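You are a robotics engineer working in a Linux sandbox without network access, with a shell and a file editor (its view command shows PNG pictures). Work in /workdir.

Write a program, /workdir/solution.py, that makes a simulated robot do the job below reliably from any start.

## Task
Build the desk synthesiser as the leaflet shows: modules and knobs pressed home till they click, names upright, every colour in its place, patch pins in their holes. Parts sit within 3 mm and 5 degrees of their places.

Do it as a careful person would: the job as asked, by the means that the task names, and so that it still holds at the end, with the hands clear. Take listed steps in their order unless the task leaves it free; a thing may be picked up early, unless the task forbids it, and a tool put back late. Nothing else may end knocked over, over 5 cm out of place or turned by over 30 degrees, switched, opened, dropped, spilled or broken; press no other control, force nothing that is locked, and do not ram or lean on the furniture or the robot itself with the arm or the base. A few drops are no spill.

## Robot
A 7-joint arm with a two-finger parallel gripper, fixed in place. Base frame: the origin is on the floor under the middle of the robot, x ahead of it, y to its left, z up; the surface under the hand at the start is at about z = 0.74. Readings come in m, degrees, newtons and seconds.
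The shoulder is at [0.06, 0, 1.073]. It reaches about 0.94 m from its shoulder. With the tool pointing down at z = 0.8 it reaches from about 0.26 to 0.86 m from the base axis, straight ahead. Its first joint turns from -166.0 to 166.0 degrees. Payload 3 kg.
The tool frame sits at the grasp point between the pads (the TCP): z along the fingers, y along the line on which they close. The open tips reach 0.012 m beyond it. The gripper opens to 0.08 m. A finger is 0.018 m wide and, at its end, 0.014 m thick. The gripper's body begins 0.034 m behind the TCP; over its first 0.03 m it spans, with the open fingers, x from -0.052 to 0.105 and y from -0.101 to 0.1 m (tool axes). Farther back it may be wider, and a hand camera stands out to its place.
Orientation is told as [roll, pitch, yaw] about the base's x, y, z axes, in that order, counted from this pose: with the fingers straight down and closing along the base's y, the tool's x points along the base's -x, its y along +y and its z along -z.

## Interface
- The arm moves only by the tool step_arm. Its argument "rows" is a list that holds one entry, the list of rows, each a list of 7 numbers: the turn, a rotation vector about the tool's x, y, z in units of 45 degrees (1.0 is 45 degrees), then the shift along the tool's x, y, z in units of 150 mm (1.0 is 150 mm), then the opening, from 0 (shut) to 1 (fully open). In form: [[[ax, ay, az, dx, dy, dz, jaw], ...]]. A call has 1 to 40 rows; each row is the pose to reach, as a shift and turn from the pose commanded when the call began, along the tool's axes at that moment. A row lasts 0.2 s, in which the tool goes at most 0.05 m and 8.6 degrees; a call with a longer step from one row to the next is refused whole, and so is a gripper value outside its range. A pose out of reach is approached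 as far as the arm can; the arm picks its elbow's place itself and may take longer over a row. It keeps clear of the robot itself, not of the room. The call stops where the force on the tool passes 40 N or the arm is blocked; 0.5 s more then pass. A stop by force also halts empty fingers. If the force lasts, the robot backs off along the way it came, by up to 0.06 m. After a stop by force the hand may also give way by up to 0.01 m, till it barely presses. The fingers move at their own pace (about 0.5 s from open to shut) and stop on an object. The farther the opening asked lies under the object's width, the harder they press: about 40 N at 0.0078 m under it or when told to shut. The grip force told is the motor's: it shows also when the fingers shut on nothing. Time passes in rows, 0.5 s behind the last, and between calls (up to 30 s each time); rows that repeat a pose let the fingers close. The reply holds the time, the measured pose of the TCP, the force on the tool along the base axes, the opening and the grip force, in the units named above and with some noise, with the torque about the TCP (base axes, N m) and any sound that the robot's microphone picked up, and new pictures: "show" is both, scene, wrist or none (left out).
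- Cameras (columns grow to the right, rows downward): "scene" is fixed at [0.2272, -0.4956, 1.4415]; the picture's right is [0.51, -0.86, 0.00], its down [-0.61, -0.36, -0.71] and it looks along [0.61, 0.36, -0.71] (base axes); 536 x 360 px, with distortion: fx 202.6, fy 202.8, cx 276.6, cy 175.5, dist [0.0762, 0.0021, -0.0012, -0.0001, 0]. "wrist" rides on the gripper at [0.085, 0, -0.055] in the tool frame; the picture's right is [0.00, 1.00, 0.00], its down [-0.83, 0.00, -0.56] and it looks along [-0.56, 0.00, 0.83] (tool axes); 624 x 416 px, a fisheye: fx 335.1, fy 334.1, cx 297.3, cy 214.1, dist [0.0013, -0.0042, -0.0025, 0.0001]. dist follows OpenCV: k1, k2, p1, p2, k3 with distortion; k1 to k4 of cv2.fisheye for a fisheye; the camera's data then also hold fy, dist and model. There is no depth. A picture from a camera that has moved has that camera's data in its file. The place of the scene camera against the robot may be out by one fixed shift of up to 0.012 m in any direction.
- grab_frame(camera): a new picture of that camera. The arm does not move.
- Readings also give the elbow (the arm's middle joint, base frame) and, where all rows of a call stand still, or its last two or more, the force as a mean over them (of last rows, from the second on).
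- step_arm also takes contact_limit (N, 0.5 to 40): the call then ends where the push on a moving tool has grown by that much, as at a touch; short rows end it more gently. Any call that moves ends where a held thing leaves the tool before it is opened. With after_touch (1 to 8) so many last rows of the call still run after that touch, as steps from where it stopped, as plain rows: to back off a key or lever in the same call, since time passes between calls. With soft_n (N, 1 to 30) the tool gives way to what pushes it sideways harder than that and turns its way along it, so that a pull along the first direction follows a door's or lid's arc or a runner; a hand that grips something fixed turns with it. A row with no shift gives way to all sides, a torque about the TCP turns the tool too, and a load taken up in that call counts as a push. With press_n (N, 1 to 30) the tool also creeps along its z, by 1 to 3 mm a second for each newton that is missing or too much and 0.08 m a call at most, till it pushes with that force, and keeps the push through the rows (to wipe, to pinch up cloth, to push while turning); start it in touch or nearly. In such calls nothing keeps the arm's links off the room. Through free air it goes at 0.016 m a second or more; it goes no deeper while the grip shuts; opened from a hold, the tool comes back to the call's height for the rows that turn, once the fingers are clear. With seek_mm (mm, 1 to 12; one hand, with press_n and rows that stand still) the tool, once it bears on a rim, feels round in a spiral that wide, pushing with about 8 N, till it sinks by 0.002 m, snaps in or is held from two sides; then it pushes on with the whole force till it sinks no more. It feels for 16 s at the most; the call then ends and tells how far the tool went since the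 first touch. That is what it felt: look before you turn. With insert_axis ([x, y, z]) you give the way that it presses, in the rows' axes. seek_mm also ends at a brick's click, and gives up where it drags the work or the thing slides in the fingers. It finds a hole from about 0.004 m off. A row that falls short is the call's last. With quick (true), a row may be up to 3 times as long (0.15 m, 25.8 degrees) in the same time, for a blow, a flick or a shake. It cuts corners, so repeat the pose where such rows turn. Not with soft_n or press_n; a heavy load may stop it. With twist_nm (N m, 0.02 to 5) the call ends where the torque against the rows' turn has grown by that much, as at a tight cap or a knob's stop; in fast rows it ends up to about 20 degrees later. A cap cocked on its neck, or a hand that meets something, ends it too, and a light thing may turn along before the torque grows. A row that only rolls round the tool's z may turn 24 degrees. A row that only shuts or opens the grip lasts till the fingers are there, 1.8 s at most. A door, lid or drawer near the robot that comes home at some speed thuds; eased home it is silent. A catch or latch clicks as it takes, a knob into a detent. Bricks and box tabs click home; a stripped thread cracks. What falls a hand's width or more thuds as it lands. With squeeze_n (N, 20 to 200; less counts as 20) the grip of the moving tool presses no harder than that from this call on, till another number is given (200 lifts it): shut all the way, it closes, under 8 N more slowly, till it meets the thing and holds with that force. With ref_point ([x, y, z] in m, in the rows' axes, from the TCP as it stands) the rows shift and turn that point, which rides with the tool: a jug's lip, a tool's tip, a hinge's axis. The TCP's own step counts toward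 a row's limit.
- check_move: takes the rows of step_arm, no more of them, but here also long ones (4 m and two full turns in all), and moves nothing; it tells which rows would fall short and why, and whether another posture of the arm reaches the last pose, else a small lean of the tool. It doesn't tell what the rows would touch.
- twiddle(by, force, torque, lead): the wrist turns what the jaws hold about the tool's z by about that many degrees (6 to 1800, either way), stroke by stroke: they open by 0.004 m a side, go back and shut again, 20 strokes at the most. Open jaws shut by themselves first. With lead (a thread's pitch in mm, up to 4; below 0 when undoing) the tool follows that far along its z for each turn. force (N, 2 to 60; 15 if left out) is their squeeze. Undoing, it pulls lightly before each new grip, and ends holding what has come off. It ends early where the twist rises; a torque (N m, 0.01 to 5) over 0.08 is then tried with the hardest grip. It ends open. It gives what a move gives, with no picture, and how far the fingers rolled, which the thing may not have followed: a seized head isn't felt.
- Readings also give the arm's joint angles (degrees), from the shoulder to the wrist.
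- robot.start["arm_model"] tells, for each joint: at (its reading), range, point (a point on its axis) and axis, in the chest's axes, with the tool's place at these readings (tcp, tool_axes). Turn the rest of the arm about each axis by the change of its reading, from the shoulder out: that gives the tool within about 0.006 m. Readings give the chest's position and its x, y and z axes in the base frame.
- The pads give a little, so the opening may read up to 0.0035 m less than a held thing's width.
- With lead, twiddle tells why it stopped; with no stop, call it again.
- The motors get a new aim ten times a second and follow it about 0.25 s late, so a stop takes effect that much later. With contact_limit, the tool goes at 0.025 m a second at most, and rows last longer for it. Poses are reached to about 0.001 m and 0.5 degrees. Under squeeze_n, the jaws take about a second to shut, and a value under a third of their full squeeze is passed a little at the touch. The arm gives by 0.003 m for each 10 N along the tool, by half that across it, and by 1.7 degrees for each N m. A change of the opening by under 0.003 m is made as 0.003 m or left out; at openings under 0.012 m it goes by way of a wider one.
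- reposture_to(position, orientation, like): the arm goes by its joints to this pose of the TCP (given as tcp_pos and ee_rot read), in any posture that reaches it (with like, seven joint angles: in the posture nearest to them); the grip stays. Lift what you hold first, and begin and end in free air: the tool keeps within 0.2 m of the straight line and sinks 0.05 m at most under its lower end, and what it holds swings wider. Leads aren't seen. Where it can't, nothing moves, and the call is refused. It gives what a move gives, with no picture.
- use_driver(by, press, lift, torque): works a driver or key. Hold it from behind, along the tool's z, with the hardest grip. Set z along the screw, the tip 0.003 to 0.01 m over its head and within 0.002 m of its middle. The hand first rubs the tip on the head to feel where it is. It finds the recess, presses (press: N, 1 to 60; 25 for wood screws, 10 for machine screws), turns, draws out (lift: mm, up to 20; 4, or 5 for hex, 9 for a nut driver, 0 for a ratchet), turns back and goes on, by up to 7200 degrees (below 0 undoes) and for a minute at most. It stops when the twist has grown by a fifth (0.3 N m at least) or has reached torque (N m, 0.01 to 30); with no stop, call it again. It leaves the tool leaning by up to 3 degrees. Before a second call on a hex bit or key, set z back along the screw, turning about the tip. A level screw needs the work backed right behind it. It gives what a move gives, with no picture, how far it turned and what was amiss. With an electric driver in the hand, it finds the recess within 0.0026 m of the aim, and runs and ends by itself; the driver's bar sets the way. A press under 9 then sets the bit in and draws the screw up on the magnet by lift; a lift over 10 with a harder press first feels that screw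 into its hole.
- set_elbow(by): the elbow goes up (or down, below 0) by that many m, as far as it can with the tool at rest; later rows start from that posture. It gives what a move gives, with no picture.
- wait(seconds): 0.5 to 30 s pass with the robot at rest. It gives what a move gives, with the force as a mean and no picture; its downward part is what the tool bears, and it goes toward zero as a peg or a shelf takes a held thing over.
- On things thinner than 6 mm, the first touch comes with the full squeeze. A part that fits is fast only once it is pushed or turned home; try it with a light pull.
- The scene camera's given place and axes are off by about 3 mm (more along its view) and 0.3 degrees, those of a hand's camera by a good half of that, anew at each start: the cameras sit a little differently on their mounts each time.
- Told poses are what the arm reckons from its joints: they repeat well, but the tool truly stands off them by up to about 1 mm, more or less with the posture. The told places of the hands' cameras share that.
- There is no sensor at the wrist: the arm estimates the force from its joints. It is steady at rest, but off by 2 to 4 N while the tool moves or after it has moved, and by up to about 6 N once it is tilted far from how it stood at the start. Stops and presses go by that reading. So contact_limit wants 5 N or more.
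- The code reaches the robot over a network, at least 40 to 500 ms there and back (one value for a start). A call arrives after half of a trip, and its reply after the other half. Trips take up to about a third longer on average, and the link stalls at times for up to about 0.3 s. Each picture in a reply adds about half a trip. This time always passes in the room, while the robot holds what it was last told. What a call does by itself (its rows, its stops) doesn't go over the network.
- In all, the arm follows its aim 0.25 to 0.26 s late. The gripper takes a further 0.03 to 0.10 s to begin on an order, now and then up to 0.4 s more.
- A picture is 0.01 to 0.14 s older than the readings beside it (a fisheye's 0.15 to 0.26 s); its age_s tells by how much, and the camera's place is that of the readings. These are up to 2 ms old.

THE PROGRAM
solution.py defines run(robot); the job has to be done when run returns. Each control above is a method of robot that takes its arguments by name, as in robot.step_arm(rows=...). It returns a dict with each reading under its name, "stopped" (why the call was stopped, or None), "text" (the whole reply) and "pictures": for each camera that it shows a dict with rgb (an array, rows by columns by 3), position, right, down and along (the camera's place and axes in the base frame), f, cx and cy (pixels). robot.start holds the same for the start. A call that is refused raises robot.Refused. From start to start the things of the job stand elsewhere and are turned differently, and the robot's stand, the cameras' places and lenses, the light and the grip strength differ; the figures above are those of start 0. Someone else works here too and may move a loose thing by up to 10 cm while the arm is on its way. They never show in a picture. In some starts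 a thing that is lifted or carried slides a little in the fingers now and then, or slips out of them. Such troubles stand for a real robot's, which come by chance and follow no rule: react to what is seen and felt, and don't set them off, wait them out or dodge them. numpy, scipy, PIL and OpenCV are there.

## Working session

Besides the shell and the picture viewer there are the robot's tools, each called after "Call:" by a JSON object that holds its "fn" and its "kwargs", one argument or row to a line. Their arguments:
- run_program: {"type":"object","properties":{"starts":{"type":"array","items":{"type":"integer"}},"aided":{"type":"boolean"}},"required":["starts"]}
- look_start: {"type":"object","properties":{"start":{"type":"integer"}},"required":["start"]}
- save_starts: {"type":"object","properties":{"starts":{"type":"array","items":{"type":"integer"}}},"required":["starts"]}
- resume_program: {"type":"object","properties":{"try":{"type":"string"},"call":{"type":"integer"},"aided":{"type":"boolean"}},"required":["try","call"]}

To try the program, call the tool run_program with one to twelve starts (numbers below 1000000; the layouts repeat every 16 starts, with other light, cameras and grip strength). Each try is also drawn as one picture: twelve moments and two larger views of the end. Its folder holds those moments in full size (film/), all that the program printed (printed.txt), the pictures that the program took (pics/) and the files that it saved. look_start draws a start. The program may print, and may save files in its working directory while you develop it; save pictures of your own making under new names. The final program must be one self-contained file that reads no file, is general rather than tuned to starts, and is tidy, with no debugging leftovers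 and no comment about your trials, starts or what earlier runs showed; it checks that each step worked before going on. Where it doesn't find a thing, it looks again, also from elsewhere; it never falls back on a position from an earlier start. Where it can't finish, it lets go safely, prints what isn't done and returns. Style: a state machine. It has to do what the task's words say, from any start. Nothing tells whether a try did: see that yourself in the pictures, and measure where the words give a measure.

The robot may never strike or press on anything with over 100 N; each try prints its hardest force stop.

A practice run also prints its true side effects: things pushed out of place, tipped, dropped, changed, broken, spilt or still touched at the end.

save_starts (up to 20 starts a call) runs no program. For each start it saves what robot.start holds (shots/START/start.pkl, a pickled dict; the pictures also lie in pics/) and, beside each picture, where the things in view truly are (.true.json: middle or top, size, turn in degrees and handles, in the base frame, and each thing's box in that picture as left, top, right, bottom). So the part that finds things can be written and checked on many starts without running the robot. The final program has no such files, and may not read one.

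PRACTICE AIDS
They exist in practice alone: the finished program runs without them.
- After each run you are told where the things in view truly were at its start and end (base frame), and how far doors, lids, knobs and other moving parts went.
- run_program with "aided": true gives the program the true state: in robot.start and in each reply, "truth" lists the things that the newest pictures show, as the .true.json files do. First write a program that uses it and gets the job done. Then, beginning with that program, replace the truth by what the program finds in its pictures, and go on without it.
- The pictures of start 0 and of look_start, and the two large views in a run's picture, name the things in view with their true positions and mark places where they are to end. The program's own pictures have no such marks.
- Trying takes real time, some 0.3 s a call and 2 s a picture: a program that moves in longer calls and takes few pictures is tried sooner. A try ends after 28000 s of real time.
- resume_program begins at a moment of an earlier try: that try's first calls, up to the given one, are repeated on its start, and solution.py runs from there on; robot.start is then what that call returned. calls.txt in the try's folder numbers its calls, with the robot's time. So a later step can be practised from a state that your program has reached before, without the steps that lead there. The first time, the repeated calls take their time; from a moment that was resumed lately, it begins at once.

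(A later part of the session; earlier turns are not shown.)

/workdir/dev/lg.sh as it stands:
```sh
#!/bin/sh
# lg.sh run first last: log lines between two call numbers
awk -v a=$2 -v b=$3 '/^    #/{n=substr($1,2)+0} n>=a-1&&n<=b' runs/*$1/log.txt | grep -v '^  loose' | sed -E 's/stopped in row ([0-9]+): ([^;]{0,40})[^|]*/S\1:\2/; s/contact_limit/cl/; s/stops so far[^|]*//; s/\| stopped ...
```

```bash
cd /workdir && cat src/20_arm.py && cat src/48_hand.py
```

```text
# ----------------------------------------------------------------------------------- the arm

@dataclass
class Pose:
    """The tool's place, yaw, tilt and bank."""
    place: np.ndarray
    yaw: float
    tilt: float
    bank: float = 0.0

    @property
    def axes(self):
        return tool_axes(self.yaw, self.tilt, self.bank)

    def moved(self, shift):
        return replace(self, place=self.place + shift)

    def resembles(self, other):
        return (np.linalg.norm(self.place - other.place) < 0.012 and abs(wrap(self.yaw - other.yaw)) < 20
                and abs(self.tilt - other.tilt) < 12)

    def at_height(self, z):
        return replace(self, place=np.append(self.place[:2], z))


class Kinematics:
    """The arm as seven turns about the axes given in the arm model."""

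    def __init__(self, start):
        model = start['arm_model']
        origin, chest = np.array(start['chest position']), np.array(start['chest axes']).T
        self.zero = np.radians(model['at'])
        self.limits = np.radians(model['range']).T
        self.points = origin + np.array(model['point']) @ chest.T
        self.axes = unit(np.array(model['axis']) @ chest.T)
        self.tcp = origin + chest @ np.array(model['tcp'])
        self.tool = Rotation.from_matrix(chest @ np.array(model['tool_axes']).T).as_matrix()
        self.shoulder = self.points[0]

    def azimuth(self, places):
        return bearing(places - self.shoulder)

    def radius(self, places):
        return np.linalg.norm((places - self.shoulder)[..., :2], axis=-1)

    def roll(self, places, yaws):
        """About the last joint's angle for this yaw of the tool."""
        middle = np.degrees(self.limits[:, 6].mean())
        return middle + wrap(self.azimuth(places) - yaws - middle)

    def forward(self, joints):
        """Tool place, tool axes, joint points and joint axes for a batch of postures."""
        turn, shift = np.tile(np.eye(3), (len(joints), 1, 1)), np.zeros((len(joints), 3))
        points, axes = np.empty((2, len(joints), 7, 3))
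        for i, axis in enumerate(self.axes):
            points[:, i], axes[:, i] = turn @ self.points[i] + shift, turn @ axis
            turn = turn @ Rotation.from_rotvec(np.outer(joints[:, i] - self.zero[i], axis)).as_matrix()
            shift = points[:, i] - turn @ self.points[i]
        return turn @ self.tcp + shift, turn @ self.tool, points, axes

    def links(self, joints):
        """For each posture, the middles of balls that stand for the wrist and the forearm."""
        tcp, axes, points, pivots = self.forward(joints)
        wrist, side, back = points[:, 5], pivots[:, 5], unit(points[:, 3] - points[:, 5])
        balls = [tcp - length * axes[:, :, 2] for length in (0.15, 0.21, 0.27)]
        balls += [wrist + aside * side + behind * back for aside, behind in (
            (-0.01, 0.0), (0.04, 0.0), (0.085, 0.0), (0.065, 0.07), (0.055, 0.14), (0.02, 0.21), (0.0, 0.3))]
        return np.stack(balls, 1)

    def solve(self, places, axes, joints, steps=25):
        """Postures for these tool poses near the given ones, and the degrees they have to spare."""
        for step in range(steps + 1):
            at, now, points, pivots = self.forward(joints)
            turn = Rotation.from_matrix(axes @ now.transpose(0, 2, 1)).as_rotvec()
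            miss = np.concatenate([places - at, 0.25 * turn], 1)
            size = np.linalg.norm(miss, axis=1)
            if step == steps or size.max() < 2e-4:
                break
            rates = np.concatenate([np.cross(pivots, at[:, None] - points), 0.25 * pivots], 2)
            damped = rates.transpose(0, 2, 1) @ rates + (1e-4 + 0.1 * size ** 2)[:, None, None] * np.eye(6)
            joints = np.clip(joints + (rates @ np.linalg.solve(damped, miss[..., None]))[..., 0], *self.limits)
        spare = np.degrees(np.minimum(joints - self.limits[0], self.limits[1] - joints).min(1))
        spare = np.minimum(spare, np.degrees(joints[:, 3]) - STRAIGHT_ELBOW)
        return joints, np.where(size < 1e-3, spare, -1.0)

    def posture(self, places, axes):
        """Postures with the elbow up for these tool poses, and the degrees they have to spare."""
        seeds = np.tile([0.0, 25.0, 0.0, 110.0, 0.0, 45.0, 0.0], (len(places), 1))
        seeds[:, 0], seeds[:, 6] = self.azimuth(places), self.roll(places, tool_angles(axes)[0])
        return self.solve(places, axes, np.clip(np.radians(seeds), *self.limits))

    def posture_for(self, pose):
        return self.posture(pose.place[None], pose.axes[None])[0][0]

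    def follow(self, joints, poses):
        """The postures in which the arm runs through these poses from this one; None if it can't."""
        postures = [joints[None]]
        for pose in poses:
            after, spare = self.solve(pose.place[None], pose.axes[None], postures[-1], steps=8)
            if spare[0] < 1.0 or np.abs(after - postures[-1]).max() > 0.6:
                return None
            postures.append(after)
        return np.concatenate(postures)


class Slipped(Exception):
    """The held thing has left the fingers."""


class Hindered(Exception):
    """A move could not be made as planned."""


class Arm:
    """Moves the tool in the base frame and keeps the latest readings."""

    def __init__(self, robot):
        self.robot = robot
        self.kinematics = Kinematics(robot.start)
        self.reply = robot.start
        self.opening = FULL_OPENING
        self.held_width = None
        self.clicks = self.pops = 0

    @property
    def place(self):
        return np.array(self.reply['tcp_pos'])

    @property
    def axes(self):
        return Rotation.from_euler('xyz', self.reply['ee_rot'], degrees=True).as_matrix() @ tool_axes(0.0, 0.0)

    @property
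    def pose(self):
        return Pose(self.place, *tool_angles(self.axes))

    @property
    def joints(self):
        return np.radians(self.reply['joint angles'])

    @property
    def width(self):
        return self.reply['grip_width']

    def call(self, control, **arguments):
        """Uses one of the robot's controls, listens for latches and notices a lost hold."""
        try:
            self.reply = control(**arguments)
        except self.robot.Refused as refusal:
            raise Hindered(str(refusal)) from None
        sounds = ' '.join(text for text in self.reply['text'].split('\n') if text.startswith('heard'))
        self.pops += sounds.count('pop')
        self.clicks += sounds.count('snap') + sounds.count('click') - sounds.count('pop')
        if self.held_width is not None and self.width < min(0.004, self.held_width / 2):
            self.held_width = None
            raise Slipped()

    def send(self, steps, show='none', **options):
        """One call of step_arm with these turns and shifts; whether it ran to its end."""
        rows = [[*map(float, step), self.opening / FULL_OPENING] for step in steps]
        self.call(self.robot.step_arm, rows=[rows], show=show, **options)
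        return not self.reply['stopped'] and 'out of reach' not in self.reply['text']

    def run(self, poses, show='none', **options):
        """Runs through poses that lie a row apart; whether the tool came to the last."""
        for first in range(0, len(poses), 40):
            place, axes = self.place, self.axes
            steps = [np.append(Rotation.from_matrix(axes.T @ pose.axes).as_rotvec() / (np.pi / 4),
                               (pose.place - place) @ axes / 0.15) for pose in poses[first:first + 40]]
            if not self.send(steps, show if first + 40 >= len(poses) else 'none', **options):
                return False
        return True

    def go(self, goal, step=0.02, **options):
        """Goes straight to a pose nearby."""
        start = self.pose
        goal = replace(goal, yaw=start.yaw + wrap(goal.yaw - start.yaw))
        return self.run(line(start, goal, step), **options)

    def feel_to(self, goal):
        """Goes slowly to the pose, or as far as the first touch; the height that is still missing."""
        self.go(goal, step=0.005, contact_limit=8.0)
        return self.place[2] - goal.place[2]

    def rise(self, height):
        return self.go(self.pose.moved(height * UP), step=0.012)

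    def rest(self, rows=1, **options):
        return self.send(np.zeros((rows, 6)), **options)

    def open_to(self, opening):
        self.held_width = None
        self.opening = min(opening, FULL_OPENING)
        self.rest(2)

    def shut(self):
        self.opening = 0.0
        self.rest(3)

    def press(self, force, rows=6, **options):
        """Presses straight down and then takes most of the load off again."""
        self.rest(rows, press_n=force, insert_axis=[float(-z) for z in self.axes[2]], **options)
        self.ease()

    def ease(self):
        excess = self.reply['wrist_force'][2] - 6.0
        if excess > 4.0:
            self.send([np.append(np.zeros(3), 0.00022 * excess * self.axes[2] / 0.15)])

    def elbow_sags(self):
        """Whether the elbow has wandered from the place over the arm that the plans count on."""
        postures = np.array([self.joints, self.kinematics.posture_for(self.pose)])
        now, planned = self.kinematics.forward(postures)[2][:, 3]
        return np.linalg.norm(now - planned) > 0.035 and now[2] < planned[2] - 0.002

    def lift_elbow(self):
        self.call(self.robot.set_elbow, by=0.3)

    def reposture(self, goal):
        """Goes to the pose by the joints, into the posture with the elbow up."""
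        angles = Rotation.from_matrix(goal.axes @ tool_axes(0.0, 0.0)).as_euler('xyz', degrees=True)
        self.call(self.robot.reposture_to, position=goal.place.tolist(), orientation=angles.tolist(),
                  like=np.degrees(self.kinematics.posture_for(goal)).tolist())


def line(start, goal, step):
    """Poses a row apart from start to goal."""
    shift, angles = goal.place - start.place, np.array([start.yaw, start.tilt, start.bank])
    turn = (goal.yaw, goal.tilt, goal.bank) - angles
    count = max(1, math.ceil(np.linalg.norm(shift) / step), math.ceil(np.linalg.norm(turn) / 7.5))
    return [Pose(start.place + share * shift, *(angles + share * turn)) for share in np.arange(1, count + 1) / count]


# ------------------------------------------------------------------- travelling and looking

LEAST_QUALITY = {'cream': 0.42, 'black': 0.48, 'red': 0.45, 'yellow': 0.45, 'green': 0.45}
LEAST_MODULE_QUALITY = 0.55
LEAST_FALLEN_QUALITY = 0.5
SURE_MODULE_QUALITY = 0.62
BORE_DARKNESS = 0.13
BROADSIDE = np.array([90, -90, 60, -60, 120, -120, 0, 180])


class Pilot:
    """Takes the hand through the room, clear of all that is known to be there."""

    def __init__(self, arm, room):
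        self.arm, self.room, self.kinematics = arm, room, arm.kinematics

    def travel(self, goal, load=None, show='none'):
        """Goes to a pose, by feel where the room is uncharted; load outlines a held thing in the tool's frame."""
        relief = Relief(self.room)
        path = self.route(goal, relief, load)
        if path is None and self.arm.elbow_sags():
            self.arm.lift_elbow()
            path = self.route(goal, relief, load)
        if path is None:
            self.unwind(goal)
            path = self.route(goal, relief, load)
        if path is None:
            raise Hindered('there is no way there')
        path.append(path[-1])
        doubts = relief.doubt(np.array([pose.place for pose in path]), np.array([pose.axes for pose in path]))
        for doubtful, stretch in itertools.groupby(range(len(path)), lambda row: doubts[row] > 0):
            poses = [path[row] for row in stretch]
            care = {'contact_limit': 12.0} if doubtful else {}
            if not self.arm.run(poses, show if poses[-1] is path[-1] else 'none', **care):
                raise Hindered('the hand was stopped on its way')

    def unwind(self, goal):
        """Draws the hand up and in, and there takes a posture that suits the goal."""
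        start, kinematics = self.arm.pose, self.kinematics
        inward = replace(start, place=kinematics.shoulder + 0.5 * heading(kinematics.azimuth(start.place)))
        inward = inward.at_height(DESK + 0.36)
        self.arm.go(start.at_height(max(start.place[2], DESK + 0.25)))
        self.arm.go(inward)
        turn = kinematics.azimuth(inward.place) - kinematics.azimuth(goal.place)
        self.arm.reposture(Pose(inward.place, goal.yaw + turn, goal.tilt / 2))

    def route(self, goal, relief, load):
        """Poses to the goal that the arm can follow, with the turn made where it is able to."""
        start, kinematics = self.arm.pose, self.kinematics
        swing = (kinematics.azimuth(goal.place) - kinematics.azimuth(start.place)
                 - math.degrees(kinematics.posture_for(goal)[6] - self.arm.joints[6]))
        goal = replace(goal, yaw=start.yaw + swing + wrap(goal.yaw - start.yaw - swing))
        middle = (start.place + goal.place) / 2
        inward = middle + (0.55 - kinematics.radius(middle)) * heading(kinematics.azimuth(middle))
        for via in (None, goal.place, start.place, middle, inward):
            turning = [] if via is None else [replace(start, place=via), replace(goal, place=via)]
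            corners = [start, *turning, goal]
            level = [start] + [pose for a, b in zip(corners, corners[1:]) for pose in line(a, b, 0.04)]
            cruise = self.lifted(level, relief, load)
            path = cruise[1:]
            if cruise[0].place[2] > start.place[2]:
                path = line(start, cruise[0], 0.025) + path
            if cruise[-1].place[2] > goal.place[2] + 0.001:
                path += cruise[-1:] + line(cruise[-1], goal, 0.025)
            postures = kinematics.follow(self.arm.joints, path)
            if postures is not None and self.arm_clear(postures, goal, relief):
                return path
        return None

    def arm_clear(self, postures, goal, relief):
        """Whether the arm keeps clear on its way, and at the goal has the room that was planned."""
        postures = np.vstack([postures, self.kinematics.posture_for(goal)])
        *way, arrived, planned = relief.headroom(self.kinematics.links(postures))
        return min(way) >= min(0.008, way[0] - 0.002) and arrived > min(0.045, planned - 0.008)

    def lifted(self, poses, relief, load):
        """The poses raised so that the hand and its load pass over everything."""
        places, axes = np.array([pose.place for pose in poses]), np.array([pose.axes for pose in poses])
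        points = np.concatenate([*(part[::5] for part in finger_points(self.arm.opening, self.arm.opening)),
                                 np.zeros((0, 3)) if load is None else load])
        needed = np.max([relief.floor(places, axes, points, 0.02) + 0.012,
                         DESK + 0.045 - (points @ axes.transpose(0, 2, 1))[..., 2].min(1),
                         relief.floor(places, axes, np.concatenate([BODY[::2], FLANGE]), 0.02) + 0.012], 0)
        apart = np.abs(np.subtract.outer(*[np.arange(len(poses))] * 2))
        heights = np.maximum(places[:, 2], (needed - 0.012 * np.maximum(apart - 1, 0)).max(1))
        return [pose.at_height(z) for pose, z in zip(poses, heights)]


def sighting(target, yaw, tilt, distance):
    """The tool's place that has the target in the middle of the picture, at this distance."""
    return target - tool_axes(yaw, tilt) @ (CAMERA + distance * SIGHT)


def nearest(views, point, count):
    """So many of the views that show the point and its surroundings, the nearest first."""
    showing = [view for view in views if view.sees(point + 0.013 * heading(np.arange(0, 360, 60))).all()]
    return sorted(showing, key=lambda view: np.linalg.norm(view.position - point))[:count]


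class Eyes:
    """Takes pictures with the hand camera and keeps the room's list of loose parts."""

    def __init__(self, pilot):
        self.pilot, self.arm, self.room, self.kinematics = pilot, pilot.arm, pilot.room, pilot.kinematics
        self.mount = np.zeros(6)
        self.white = None

    def adjust(self, views):
        for view in views:
            view.correct(self.mount)
            if self.white is not None:
                view.balance(self.white)
        return views

    def picture_from(self, pose, tidy=True):
        """A picture from this pose; with tidy, an elbow that has sagged is lifted first."""
        self.arm.opening = FULL_OPENING
        self.pilot.travel(pose, show='wrist')
        if tidy and self.arm.elbow_sags():
            self.arm.lift_elbow()
            self.arm.rest(show='wrist')
        return self.adjust([View(self.arm.reply['pictures']['wrist'], self.arm.width)])[0]

    def look(self, target, distance, sides=(0.0,), yaws=None, tilt=27.0):
        """Pictures of the target, stepping aside by these lengths; yaws come in order of liking."""
        kinematics, planner = self.kinematics, Planner(self.kinematics, self.room)
        if yaws is None:
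            yaws = self.arm.pose.yaw + np.arange(0.0, 360.0, 30.0)
            yaws = yaws[np.argsort(np.abs(kinematics.roll(target, yaws) - math.degrees(self.arm.joints[6])))]
        yaw, side = lattice(yaws, sides).T
        axes = tool_axes(yaw, tilt)
        for back in np.arange(0.0, 0.3, 0.05):
            places = sighting(target - back * heading(kinematics.azimuth(target)), yaw, tilt, distance)
            places += side[:, None] * axes[:, :, 1]
            rise = np.maximum(0, planner.relief.lowest(places, axes, FULL_OPENING, FULL_OPENING, 0.02) + 0.03 - places[:, 2])
            places[:, 2] += rise
            worth = (planner.comfort(places, axes) - 15 * rise).reshape(len(yaws), -1).min(1)
            if np.isfinite(worth).any():
                first = len(sides) * (worth - 0.04 * np.arange(len(yaws))).argmax()
                return [self.picture_from(Pose(places[first + k], yaw[first], tilt), k == 0) for k in range(len(sides))]
        raise Hindered('there is no place to look from')

    def look_at_case(self, sides=(0.0,)):
        """Pictures of the whole case, from which its pose is brought up to date."""
        case = self.room.case
        views = self.look(case.at(0.02, 0.0), 0.25, sides, case.yaw + BROADSIDE)
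        fitted = fit_case(views, case, 0.005)
        if fitted is None:
            modules = sum(seat.kind == 'module' for seat in self.room.fitted)
            _, rough = search(views, lambda step: draw_case(step, modules), PATCH_PANEL)[0]
            fitted = fit_case(views, rough, 0.009)
        if fitted is not None:
            self.room.case = fit_case(views, fitted, 0.002) or fitted
        return views if fitted else None

    def follow_tray(self, views):
        """Brings the tray's pose up to date, if the views show enough of it and it has been shifted."""
        tray = self.room.tray
        edges = (outline(TRAY_HALF, 0.02)[0], outline(BLOCK_HALF, 0.01)[0] + (0, BLOCK_Y))
        if all(np.mean([view.sees(spread(tray.row, edge)) for view in views]) > 0.5 for edge in edges):
            quality, shifted = fit_tray(views, tray, 0.008)
            if quality > fit_tray(views, tray, 0.0)[0] + 0.09:
                self.room.tray = shifted

    def note(self, found, stale):
        """Takes the found parts into the list, in place of the stale ones and of their doubles."""
        known = self.room.loose
        taken = [seat.part(self.room.case) for seat in self.room.fitted]
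        self.room.loose = [part for part in known if part not in stale]
        for part in sorted(found, key=lambda part: -part.quality):
            if any(part.overlaps(other) for other in taken):
                continue
            taken.append(part)
            part.failures = max([old.failures for old in known if part.overlaps(old)], default=0)
            self.room.loose = [old for old in self.room.loose if not part.overlaps(old)] + [part]
            self.room.clear_round(part)

    def find_modules(self, views, colours, frame=None, reach=1.0):
        """Lists the modules of these colours that lie about level within reach of the frame."""
        frame, found = frame or self.room.case, []
        for colour in colours:
            seeds = []
            for _, seed in module_seeds(views, colour):
                if (self.room.on_desk(seed.at(), 0.04) and frame.covers(seed.at(), reach) and len(seeds) < 4
                        and all(np.linalg.norm(seed.at() - other.at()) > 0.03 for other in seeds)
                        and not self.room.case.covers(seed.at(), CASE_HALF)):
                    seeds.append(seed)
            for seed in seeds:
                near = nearest(views, seed.at(), 3)
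                if len(near) >= 2:
                    found.append(fit_module(near, colour, np.append(seed.row, (0, 0)), 0.006))
        found = [module for module in found if module.quality > LEAST_MODULE_QUALITY and self.may_rest(module)]
        self.note(found, [part for part in self.room.loose if part.kind == 'module' and frame.covers(part.centre, 0.05)])

    def find_fallen(self, views, colour, frame, reach):
        """Lists the module of this colour within reach of the frame, however and wherever it lies."""
        seeds, found = fallen_seeds(views, colour, frame, reach, self.room.case), []
        for _ in range(5):
            normals = module_axes(seeds)[:, :, 2]
            alike = (np.linalg.norm(seeds[:, :3] - seeds[0, :3], axis=1) < 0.015) & (normals @ normals[0] > 0.85)
            found.append(fit_module(views, colour, seeds[alike][:10], 0.005))
            seeds = seeds if alike.all() else seeds[~alike]
        best = max(found, key=lambda module: module.quality - (not self.may_rest(module)))
        best = max(best, fit_module(views, colour, best.row, 0.002), key=lambda module: module.quality)
        if best.quality > LEAST_FALLEN_QUALITY and self.may_rest(best):
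            self.note([best], [])

    def may_rest(self, module):
        """Whether a module could lie there: over the desk, neither in it nor in the case's walls."""
        sunk = self.room.case.covers(module.centre, CASE_HALF) and module.centre[2] < PATCH_PANEL - 0.002
        return self.room.on_desk(module.centre, 0.04) and -0.005 < module.foot - DESK < 0.065 and not sunk

    def find_small_parts(self, views, frame, reach):
        """Lists the loose knobs and pins within reach of the frame, and drops those gone from its middle."""
        found = []
        for colour, seed in part_seeds(views, frame, np.array([reach, reach]) + 0.02):
            near = nearest(views, seed, 3)
            if len(near) >= 2 and frame.covers(seed, reach) and self.room.on_desk(seed, 0.02):
                part = fit_part(near, colour, seed, self.room.ground_under(seed))
                least = LEAST_QUALITY[colour] + 0.1 * self.room.case.covers(part.centre, CASE_HALF)
                if part.quality > least and self.settle(part, views):
                    found.append(part)
        self.note(found, [part for part in self.room.loose if part.kind != 'module'
                          and frame.covers(part.centre, 0.05) and len(nearest(views, part.centre, 2)) == 2])

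    def settle(self, part, views):
        """Sets a part on what lies under it and tells its ends apart; whether it rests there at all."""
        ground = self.room.ground_under(part.centre)
        beside = part.centre + np.outer(np.linspace(-0.024, 0.024, 17), part.axis)
        level = all(self.room.ground_under(point) == ground for point in beside)
        if abs(part.axis[2]) < (0.2 if level else 0.06):
            part.axis = heading(bearing(part.axis))
        gap = part.foot - ground
        if gap < (0.006 if level else 0.002) and (part.standing or abs(part.axis[2]) < 0.1):
            toward = np.mean([unit(view.position - part.centre) for view in nearest(views, part.centre, 3) or views], 0)
            part.centre = part.centre - gap * toward / toward[2]
        if part.standing:
            part.axis = UP if part.kind == 'pin' and not self.room.hole_at(part.centre) else -UP
        elif part.kind == 'pin':
            part.axis = part.axis * math.copysign(1, tip_lead(nearest(views, part.centre, 3) or views, part))
        part.way_known = part.kind == 'pin'
        return -0.006 < gap < (0.004 if part.standing else 0.012)

    def find_bore(self, knob, views):
        """Points the knob's axis at its bored end, looking along it if it lies on its side."""
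        if not knob.standing:
            yaws = bearing(knob.axis) + np.array([0, 180, 20, -20, 160, -160, 40, -40, 140, -140])
            views = self.look(knob.centre, 0.17, yaws=yaws, tilt=-8.0)
        for end in (1, -1):
            darkness = [value for value in (bore_darkness(view, knob, end) for view in views) if value is not None]
            if darkness:
                knob.axis = knob.axis * (end if np.mean(darkness) > BORE_DARKNESS else -end)
                knob.way_known = True
                return

    def in_place(self, views, home):
        """Whether the views show the part at its home."""
        if home.kind == 'module':
            seen = fit_module(views, home.colour, home.row, 0.001)
            return seen.quality > LEAST_FALLEN_QUALITY and np.linalg.norm(seen.centre - home.centre) < 0.003
        crown = home.crown + 0.0045 * heading(np.arange(0, 360, 45))
        return tint_score(views, crown, home.colour) > 0.3
```

```bash
cd /workdir && sh dev/lg.sh 022_start58 114 124 190; echo ......; sh dev/lg.sh 022_start58 143 156 190; echo ......; sh dev/lg.sh 022_start58 386 412 190
```

```text
    #113 step n26  PIC t366 [0.4683, 0.3327, 0.9403] F[0.8, 0.4, -0.9] w0.0801  
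  case [  0.4393   0.335    0.78   310.518 ] mount [-0.0007  0.0011 -0.0001 -0.0023  0.0039 -0.0007]
choose [filter module try 3]
  part orange module [0.2011 0.6562 0.7745] ax[-0. -0. -1.] q0.70 f0 slant 0 yaw 42
inspect [envelope module try 0]
    #114 step n11  PIC t370 [0.2333, 0.606, 0.9045] F[1.9, 0.7, -0.4] w0.0801  
    #115 step n2  t371 [0.2203, 0.6783, 0.9053] F[1.1, -0.3, -0.5] w0.0801  
    #116 step n2 cl=12.0 PIC t374 [0.2138, 0.7146, 0.9045] F[0.3, 0.4, -0.8] w0.0801  
  part orange module [0.2007 0.6553 0.774 ] ax[-0. -0. -1.] q0.73 f0 slant 0 yaw 42
plan [envelope module try 1]
  grasp [0.2007 0.6553 0.789 ] yaw -138 tilt 0 bank 0 open 0.019 c[0.    0.    0.015] lean -0 v2.57 -> [0.4068 0.373  0.782 ]
grip [envelope module try 1]
    #117 step n2 cl=12.0 t377 [0.2125, 0.7111, 0.8988] F[0.8, 0.5, -0.9] w0.0195  
    #118 step n2  t379 [0.212, 0.7062, 0.8907] F[1.7, -0.1, -1.1] w0.0195  
    #119 step n2 cl=12.0 t380 [0.2108, 0.7024, 0.8839] F[1.5, 0.0, 0.1] w0.0195  
    #120 step n26  t386 [0.2011, 0.6552, 0.8093] F[0.0, -1.6, 1.1] w0.0195  
    #121 step n5 cl=8.0 t388 [0.2002, 0.6559, 0.7889] F[0.6, 0.4, 1.1] w0.0195  
    #122 step n3  t390 [0.2003, 0.6559, 0.7891] F[0.6, 0.4, 1.3] w0.0086  
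    #123 step n2  t391 [0.2011, 0.6552, 0.8068] F[0.9, 0.3, -1.7] w0.0086  
insert [envelope module try 1]
    #124 step n4  t393 [0.2691, 0.5627, 0.8423] F[0.5, 0.7, -0.5] w0.0276  
......
    #142 step n5  PIC t437 [0.2264, 0.5515, 0.9199] F[0.1, 0.0, 1.6] w0.0801  
  tray [  0.6359   0.0928   0.749  314.9109]
choose [envelope module try 2]
  part orange module [0.2287 0.6212 0.7733] ax[-0. -0. -1.] q0.64 f0 slant 0 yaw 42
inspect [envelope module try 2]
    #143 step n5  PIC t441 [0.2248, 0.6811, 0.9038] F[1.8, 1.2, 0.5] w0.0801  
    #144 step n4  PIC t443 [0.1883, 0.5764, 0.9045] F[0.9, 0.1, 1.0] w0.0801  
  part orange module [0.2286 0.6216 0.7733] ax[-0. -0. -1.] q0.72 f0 slant 0 yaw 42
plan [envelope module try 3]
  grasp [0.2286 0.6216 0.7883] yaw -138 tilt 0 bank 0 open 0.019 c[0.    0.    0.015] lean -0 v2.57 -> [0.4068 0.373  0.782 ]
grip [envelope module try 3]
    #145 step n12  t450 [0.2293, 0.622, 0.8084] F[0.7, -0.1, -0.1] w0.0185  
    #146 step n5 cl=8.0 t451 [0.2291, 0.6215, 0.7884] F[1.3, 0.2, 1.4] w0.0185  
    #147 step n3  t453 [0.2291, 0.6214, 0.7885] F[1.2, 0.3, 1.4] w0.0086  
    #148 step n2  t454 [0.2286, 0.6211, 0.8061] F[-0.1, 0.3, -0.8] w0.0086  
insert [envelope module try 3]
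    #149 step n13  t458 [0.4051, 0.3727, 0.8314] F[1.5, -0.2, -1.2] w0.0086  
    #150 step n7 cl=8.0 t460 [0.4065, 0.373, 0.8199] F[2.0, 0.8, 1.3] w0.0086 S4:the force on the tool changed by as much
    #151 step n3 press_n=10.0 seek_mm=5 t464 [0.4083, 0.3734, 0.7978] F[1.2, -1.2, 1.8] w0.0086 S3:it sank and bears again, or is held from
    #152 step n6 press_n=28.0 t466 [0.4083, 0.373, 0.7966] F[-5.6, -10.4, 27.9] w0.0086  heard: snap
    #153 step n1  t467 [0.4083, 0.3729, 0.7966] F[-2.5, -6.8, 15.3] w0.0086  
    #154 step n2  t469 [0.4083, 0.3729, 0.7966] F[1.2, -0.7, 1.9] w0.0156  
    #155 step n3  t471 [0.4081, 0.374, 0.8264] F[-0.6, 0.5, -0.4] w0.0156  
  held off[-0.0002 -0.      0.0002]
check [envelope module try 3]
    #156 step n26  PIC t477 [0.4666, 0.3329, 0.9413] F[1.4, 0.9, 0.4] w0.0801  
  case [  0.4393   0.3351   0.78   310.7357] mount [-0.0007  0.0011 -0.0001 -0.0023  0.0039 -0.0007]
choose [envelope module try 3]
  part green module [0.1267 0.5037 0.7735] ax[-0. -0. -1.] q0.73 f0 slant 0 yaw -113
inspect [echo module try 0]
......
    #385 set_ n0  t1045 [0.4659, 0.3323, 0.9407] F[2.1, 0.2, 0.2] w0.0801  out of reach, approached as far as the arm can: row 1
    #386 step n1  PIC t1046 [0.4659, 0.3323, 0.9407] F[2.1, 0.2, 0.2] w0.0801  
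  case [  0.4385   0.3346   0.78   310.9907] mount [-0.0007  0.0011 -0.0001 -0.0023  0.0039 -0.0007]
choose [red pin in C2 try 2]
  part yellow pin [0.7223 0.0199 0.746 ] ax[ 0.98 -0.21 -0.  ] q0.68 f0
inspect [yellow pin in B3 try 0]
    #387 step n14  PIC t1050 [0.7499, 0.0749, 0.8759] F[1.8, 0.9, 1.3] w0.0801  
    #388 step n4  PIC t1052 [0.6658, 0.0012, 0.8764] F[1.6, 0.3, 2.0] w0.0801  
  part yellow pin [0.7223 0.0194 0.746 ] ax[ 0.98 -0.19  0.  ] q0.69 f0
plan [yellow pin in B3 try 1]
  grasp [0.7128 0.0213 0.7562] yaw -11 tilt -32 bank 0 open 0.017 c[-0.0028 -0.      0.0137] lean 58 v1.33 -> [0.494  0.2371 0.79  ]
grip [yellow pin in B3 try 1]
    #389 step n2  t1054 [0.6705, 0.0029, 0.8668] F[2.0, 1.1, 0.4] w0.0172  
    #390 step n24 cl=12.0 t1062 [0.7133, 0.0204, 0.7766] F[1.5, 0.7, 2.0] w0.0172  
    #391 step n5 cl=8.0 t1064 [0.7121, 0.0221, 0.7561] F[0.8, 0.2, 1.2] w0.0172  
    #392 step n3  t1066 [0.7121, 0.022, 0.7562] F[0.5, -0.2, 0.7] w0.0099  
    #393 step n2  t1067 [0.7125, 0.0215, 0.7745] F[0.5, 1.1, 2.1] w0.0 S2:the held thing left the tool
  !! Slipped()
after_slip [yellow pin in B3 try 1]
    #394 step n4  t1069 [0.712, 0.0214, 0.8147] F[0.7, 1.4, 2.6] w0.0  
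    #395 step n8  t1072 [0.7123, 0.0214, 0.8148] F[0.5, 1.6, 2.1] w0.0  
    #396 step n17 cl=12.0 t1078 [0.761, 0.0538, 0.9028] F[1.0, 1.4, 1.4] w0.0798  
    #397 step n4  PIC t1080 [0.772, 0.0588, 0.9201] F[1.9, 0.7, -0.4] w0.0798  
    #398 step n5  PIC t1082 [0.6428, 0.0151, 0.92] F[2.5, 1.2, 1.4] w0.0798  
  tray [  0.6359   0.0928   0.749  314.9109]
choose [yellow pin in B3 try 1]
  part yellow pin [0.7172 0.0186 0.746 ] ax[1.   0.06 0.  ] q0.67 f0
inspect [yellow pin in B3 try 1]
    #399 step n5  PIC t1084 [0.7614, 0.059, 0.8762] F[2.1, 1.1, 1.1] w0.0798  
    #400 step n4  PIC t1086 [0.6579, 0.0216, 0.8768] F[1.8, 0.9, 1.2] w0.0798  
  part yellow pin [0.7172 0.0182 0.746 ] ax[1.   0.09 0.  ] q0.68 f0
plan [yellow pin in B3 try 2]
  grasp [0.7237 0.0188 0.7556] yaw 95 tilt 32 bank 0 open 0.038 c[-0.0051  0.0065  0.0082] lean 41 v1.73 -> None
grip [yellow pin in B3 try 2]
    #401 step n9  t1090 [0.7239, 0.0187, 0.7758] F[2.5, 1.0, 0.7] w0.0377  
    #402 step n5 cl=8.0 t1092 [0.7238, 0.019, 0.755] F[3.4, 1.4, 0.8] w0.0377  
    #403 step n3  t1094 [0.7239, 0.0191, 0.7552] F[3.3, 1.4, 0.8] w0.032  
    #404 step n2  t1095 [0.7237, 0.0188, 0.7735] F[2.4, 1.1, 1.0] w0.032  
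set_down [yellow pin in B3 try 2]
    #405 step n4  t1097 [0.7147, 0.0193, 0.8477] F[2.2, 1.1, 0.8] w0.032  
    #406 step n1 cl=12.0 t1099 [0.7062, 0.0211, 0.8495] F[2.5, 0.7, 0.9] w0.032  
    #407 step n3  t1100 [0.6805, 0.0226, 0.849] F[2.0, -0.1, 0.3] w0.032  
    #408 step n1 cl=12.0 t1101 [0.6719, 0.0231, 0.8472] F[2.2, 0.6, 1.3] w0.032  
    #409 step n11  t1104 [0.6088, 0.0298, 0.8033] F[1.2, 0.6, 0.9] w0.0 S8:the held thing left the tool
  !! Slipped()
after_slip [yellow pin in B3 try 2]
    #410 step n4  t1105 [0.6086, 0.0295, 0.8428] F[0.9, 0.2, 0.9] w0.0  
    #411 step n8  t1108 [0.6087, 0.0295, 0.8429] F[1.0, 0.3, 1.0] w0.0  
    #412 step n8  t1110 [0.6295, -0.0218, 0.9127] F[-1.3, 1.5, 0.3] w0.0801  
```

```bash
cd /workdir && sh dev/lg.sh 022_start57 133 146 220; echo ......; sh dev/lg.sh 022_start48 568 590 190
```

```text
    #132 step n6 press_n=28.0 t405 [0.7257, -0.0608, 0.7953] F[-13.6, 0.0, 26.3] w0.0086  heard: snap
    #133 step n1  t405 [0.7257, -0.0608, 0.7953] F[-10.1, -0.6, 18.1] w0.0086  
    #134 step n2  t407 [0.7263, -0.0609, 0.7949] F[-0.7, -0.1, 0.0] w0.0158  
    #135 step n3  t408 [0.7252, -0.06, 0.8203] F[0.6, -1.5, -0.5] w0.0158  
  held off[-0.0001 -0.     -0.0004]
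check [output module try 2]
    #136 step n27  PIC t414 [0.7011, -0.0477, 0.941] F[0.2, 1.3, -0.3] w0.0796  
  case [ 0.6832 -0.0697  0.78    7.4537] mount [ 0.0005 -0.0004  0.0012  0.0008  0.0044  0.0009]
choose [output module try 2]
  part red knob [ 0.7305 -0.4545  0.7485] ax[-0. -0. -1.] q0.80 f0
inspect [upper knob of the oscillator module try 0]
    #137 step n11  PIC t417 [0.7813, -0.4245, 0.8795] F[-0.1, -1.3, 0.6] w0.0796  
    #138 step n4  PIC t419 [0.6732, -0.4389, 0.8788] F[1.4, 0.2, 0.2] w0.0796  
  part red knob [ 0.7297 -0.4549  0.7485] ax[-0. -0. -1.] q0.77 f0
plan [upper knob of the oscillator module try 1]
  grasp [ 0.7306 -0.458   0.758 ] yaw 105 tilt 16 bank 0 open 0.026 c[-0.0057  0.      0.0083] lean 16 v2.21 -> [ 0.539  -0.0543  0.7929]
grip [upper knob of the oscillator module try 1]
    #139 step n6  t421 [0.7314, -0.4577, 0.7865] F[-1.6, 0.2, 2.4] w0.0256 S6:the force on the tool passed its limit a
  !! Hindered('the hand was stopped on its way')
back_off [upper knob of the oscillator module try 1]
    #140 step n4  t423 [0.7307, -0.4585, 0.8264] F[-0.4, 1.1, 0.4] w0.0256  
give_up_part [upper knob of the oscillator module try 2]
choose [upper knob of the oscillator module try 2]
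  part red knob [ 0.582  -0.3195  0.7545] ax[-0. -0. -1.] q0.80 f0
inspect [upper knob of the oscillator module try 2]
    #141 step n7  PIC t425 [0.6295, -0.283, 0.8861] F[-0.7, 0.3, -0.6] w0.0799  
    #142 step n4  PIC t426 [0.5231, -0.3104, 0.8853] F[1.2, 1.5, 1.0] w0.0799  
  part red knob [ 0.582  -0.3198  0.7545] ax[-0. -0. -1.] q0.80 f0
plan [upper knob of the oscillator module try 3]
  grasp [ 0.582  -0.3198  0.762 ] yaw 0 tilt 0 bank 0 open 0.026 c[0.     0.     0.0075] lean -0 v2.56 -> [ 0.539  -0.0543  0.7929]
grip [upper knob of the oscillator module try 3]
    #143 step n18  t433 [0.5817, -0.3201, 0.782] F[0.2, -0.1, 0.6] w0.0259  
    #144 step n5 cl=8.0 t434 [0.5819, -0.3197, 0.7622] F[-0.6, 0.7, 1.9] w0.0259  
    #145 step n3  t436 [0.5819, -0.3198, 0.7623] F[-1.5, 0.2, 1.1] w0.0151  
    #146 step n2  t437 [0.5813, -0.3201, 0.7796] F[0.2, -0.3, -1.0] w0.0151  
insert [upper knob of the oscillator module try 3]
......
    #567 step n25  PIC t1607 [0.4657, 0.331, 0.9412] F[-1.2, -1.3, -0.7] w0.0798  
  case [  0.4696   0.3583   0.78   217.9357] mount [-0.     -0.      0.0015 -0.0034  0.0094 -0.0007]
choose [green pin in D1 try 2]
  part green pin [0.8642 0.2011 0.746 ] ax[-0.3   0.96  0.  ] q0.72 f0
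inspect [green pin in A4 try 0]
    #568 step n29  PIC t1614 [0.8633, 0.2603, 0.8765] F[-0.1, -0.7, -0.9] w0.0798  
    #569 set_ n0  t1616 [0.863, 0.261, 0.8765] F[-0.5, -0.1, -0.6] w0.0798  out of reach, approached as far as the arm can: row 1
    #570 step n1  PIC t1616 [0.8631, 0.2609, 0.8767] F[-0.4, -0.1, -0.6] w0.0798  
    #571 step n4  PIC t1618 [0.8217, 0.1584, 0.8767] F[-0.6, 0.9, -0.3] w0.0798  
  part green pin [0.864  0.2015 0.746 ] ax[-0.3   0.95  0.  ] q0.72 f0
plan [green pin in A4 try 1]
  grasp [0.8635 0.2082 0.7547] yaw 198 tilt 16 bank 0 open 0.043 c[-0.0039  0.0065  0.0079] lean 91 v1.91 -> None
grip [green pin in A4 try 1]
    #572 step n9  t1622 [0.8636, 0.2082, 0.7745] F[-0.3, -1.8, 0.1] w0.0428  
    #573 step n4 cl=8.0 t1624 [0.8636, 0.208, 0.7545] F[-0.5, -0.1, 0.5] w0.0428  
    #574 step n3  t1625 [0.8635, 0.2083, 0.7541] F[-0.6, -0.4, -0.1] w0.0321  
    #575 step n2  t1626 [0.8634, 0.2084, 0.7724] F[-0.1, 0.4, -0.9] w0.0321  
set_down [green pin in A4 try 1]
    #576 step n30  t1632 [0.6614, 0.0745, 0.7999] F[0.8, 0.3, 0.7] w0.0 S21:the held thing left the tool
  !! Slipped()
after_slip [green pin in A4 try 1]
    #577 step n4  t1633 [0.6616, 0.0745, 0.84] F[-0.3, -0.5, -0.1] w0.0  
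    #578 step n8  t1635 [0.6617, 0.0745, 0.8399] F[-0.2, -0.4, -0.1] w0.0  
    #579 step n7  PIC t1637 [0.787, 0.1275, 0.9202] F[-2.0, -0.9, -1.7] w0.08  
    #580 step n5  PIC t1639 [0.6531, 0.1312, 0.9201] F[0.1, -0.5, 0.5] w0.08  
  tray [  0.7051   0.0893   0.749  316.337 ]
choose [green pin in A4 try 1]
  part green pin [0.6651 0.0988 0.756 ] ax[0. 0. 1.] q0.70 f0
inspect [green pin in A4 try 1]
    #581 step n6  PIC t1642 [0.7235, 0.0895, 0.8865] F[-0.6, 0.1, -0.9] w0.08  
    #582 step n4  PIC t1643 [0.631, 0.148, 0.8863] F[0.9, -1.9, -0.4] w0.08  
  part green pin [0.6651 0.0992 0.756 ] ax[0. 0. 1.] q0.66 f0
plan [green pin in A4 try 2]
  grasp [0.6665 0.0984 0.7649] yaw 150 tilt -32 bank 0 open 0.022 c[ 0.0034 -0.      0.0084] lean 148 v2.19 -> None
grip [green pin in A4 try 2]
    #583 step n18  t1652 [0.6669, 0.0988, 0.7851] F[-1.7, -1.8, -1.5] w0.0219  
    #584 step n5 cl=8.0 t1654 [0.6665, 0.0982, 0.7651] F[-1.2, -1.1, 0.2] w0.0219  
    #585 step n3  t1655 [0.6665, 0.0982, 0.7651] F[-1.3, -1.0, 0.1] w0.011  
    #586 step n2  t1656 [0.6665, 0.0978, 0.7829] F[-0.1, -0.2, -1.7] w0.011  
set_down [green pin in A4 try 2]
    #587 step n21  t1661 [0.6362, 0.0823, 0.7787] F[-0.3, -2.6, -2.2] w0.0 S20:the held thing left the tool
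  !! Slipped()
after_slip [green pin in A4 try 2]
    #588 step n4  t1663 [0.6357, 0.082, 0.8189] F[-0.4, -1.6, -2.9] w0.0  
    #589 step n8  t1665 [0.6358, 0.082, 0.8189] F[-0.4, -1.6, -2.7] w0.0  
    #590 step n7  PIC t1667 [0.7299, 0.0687, 0.92] F[0.3, -1.0, -1.4] w0.08  
```

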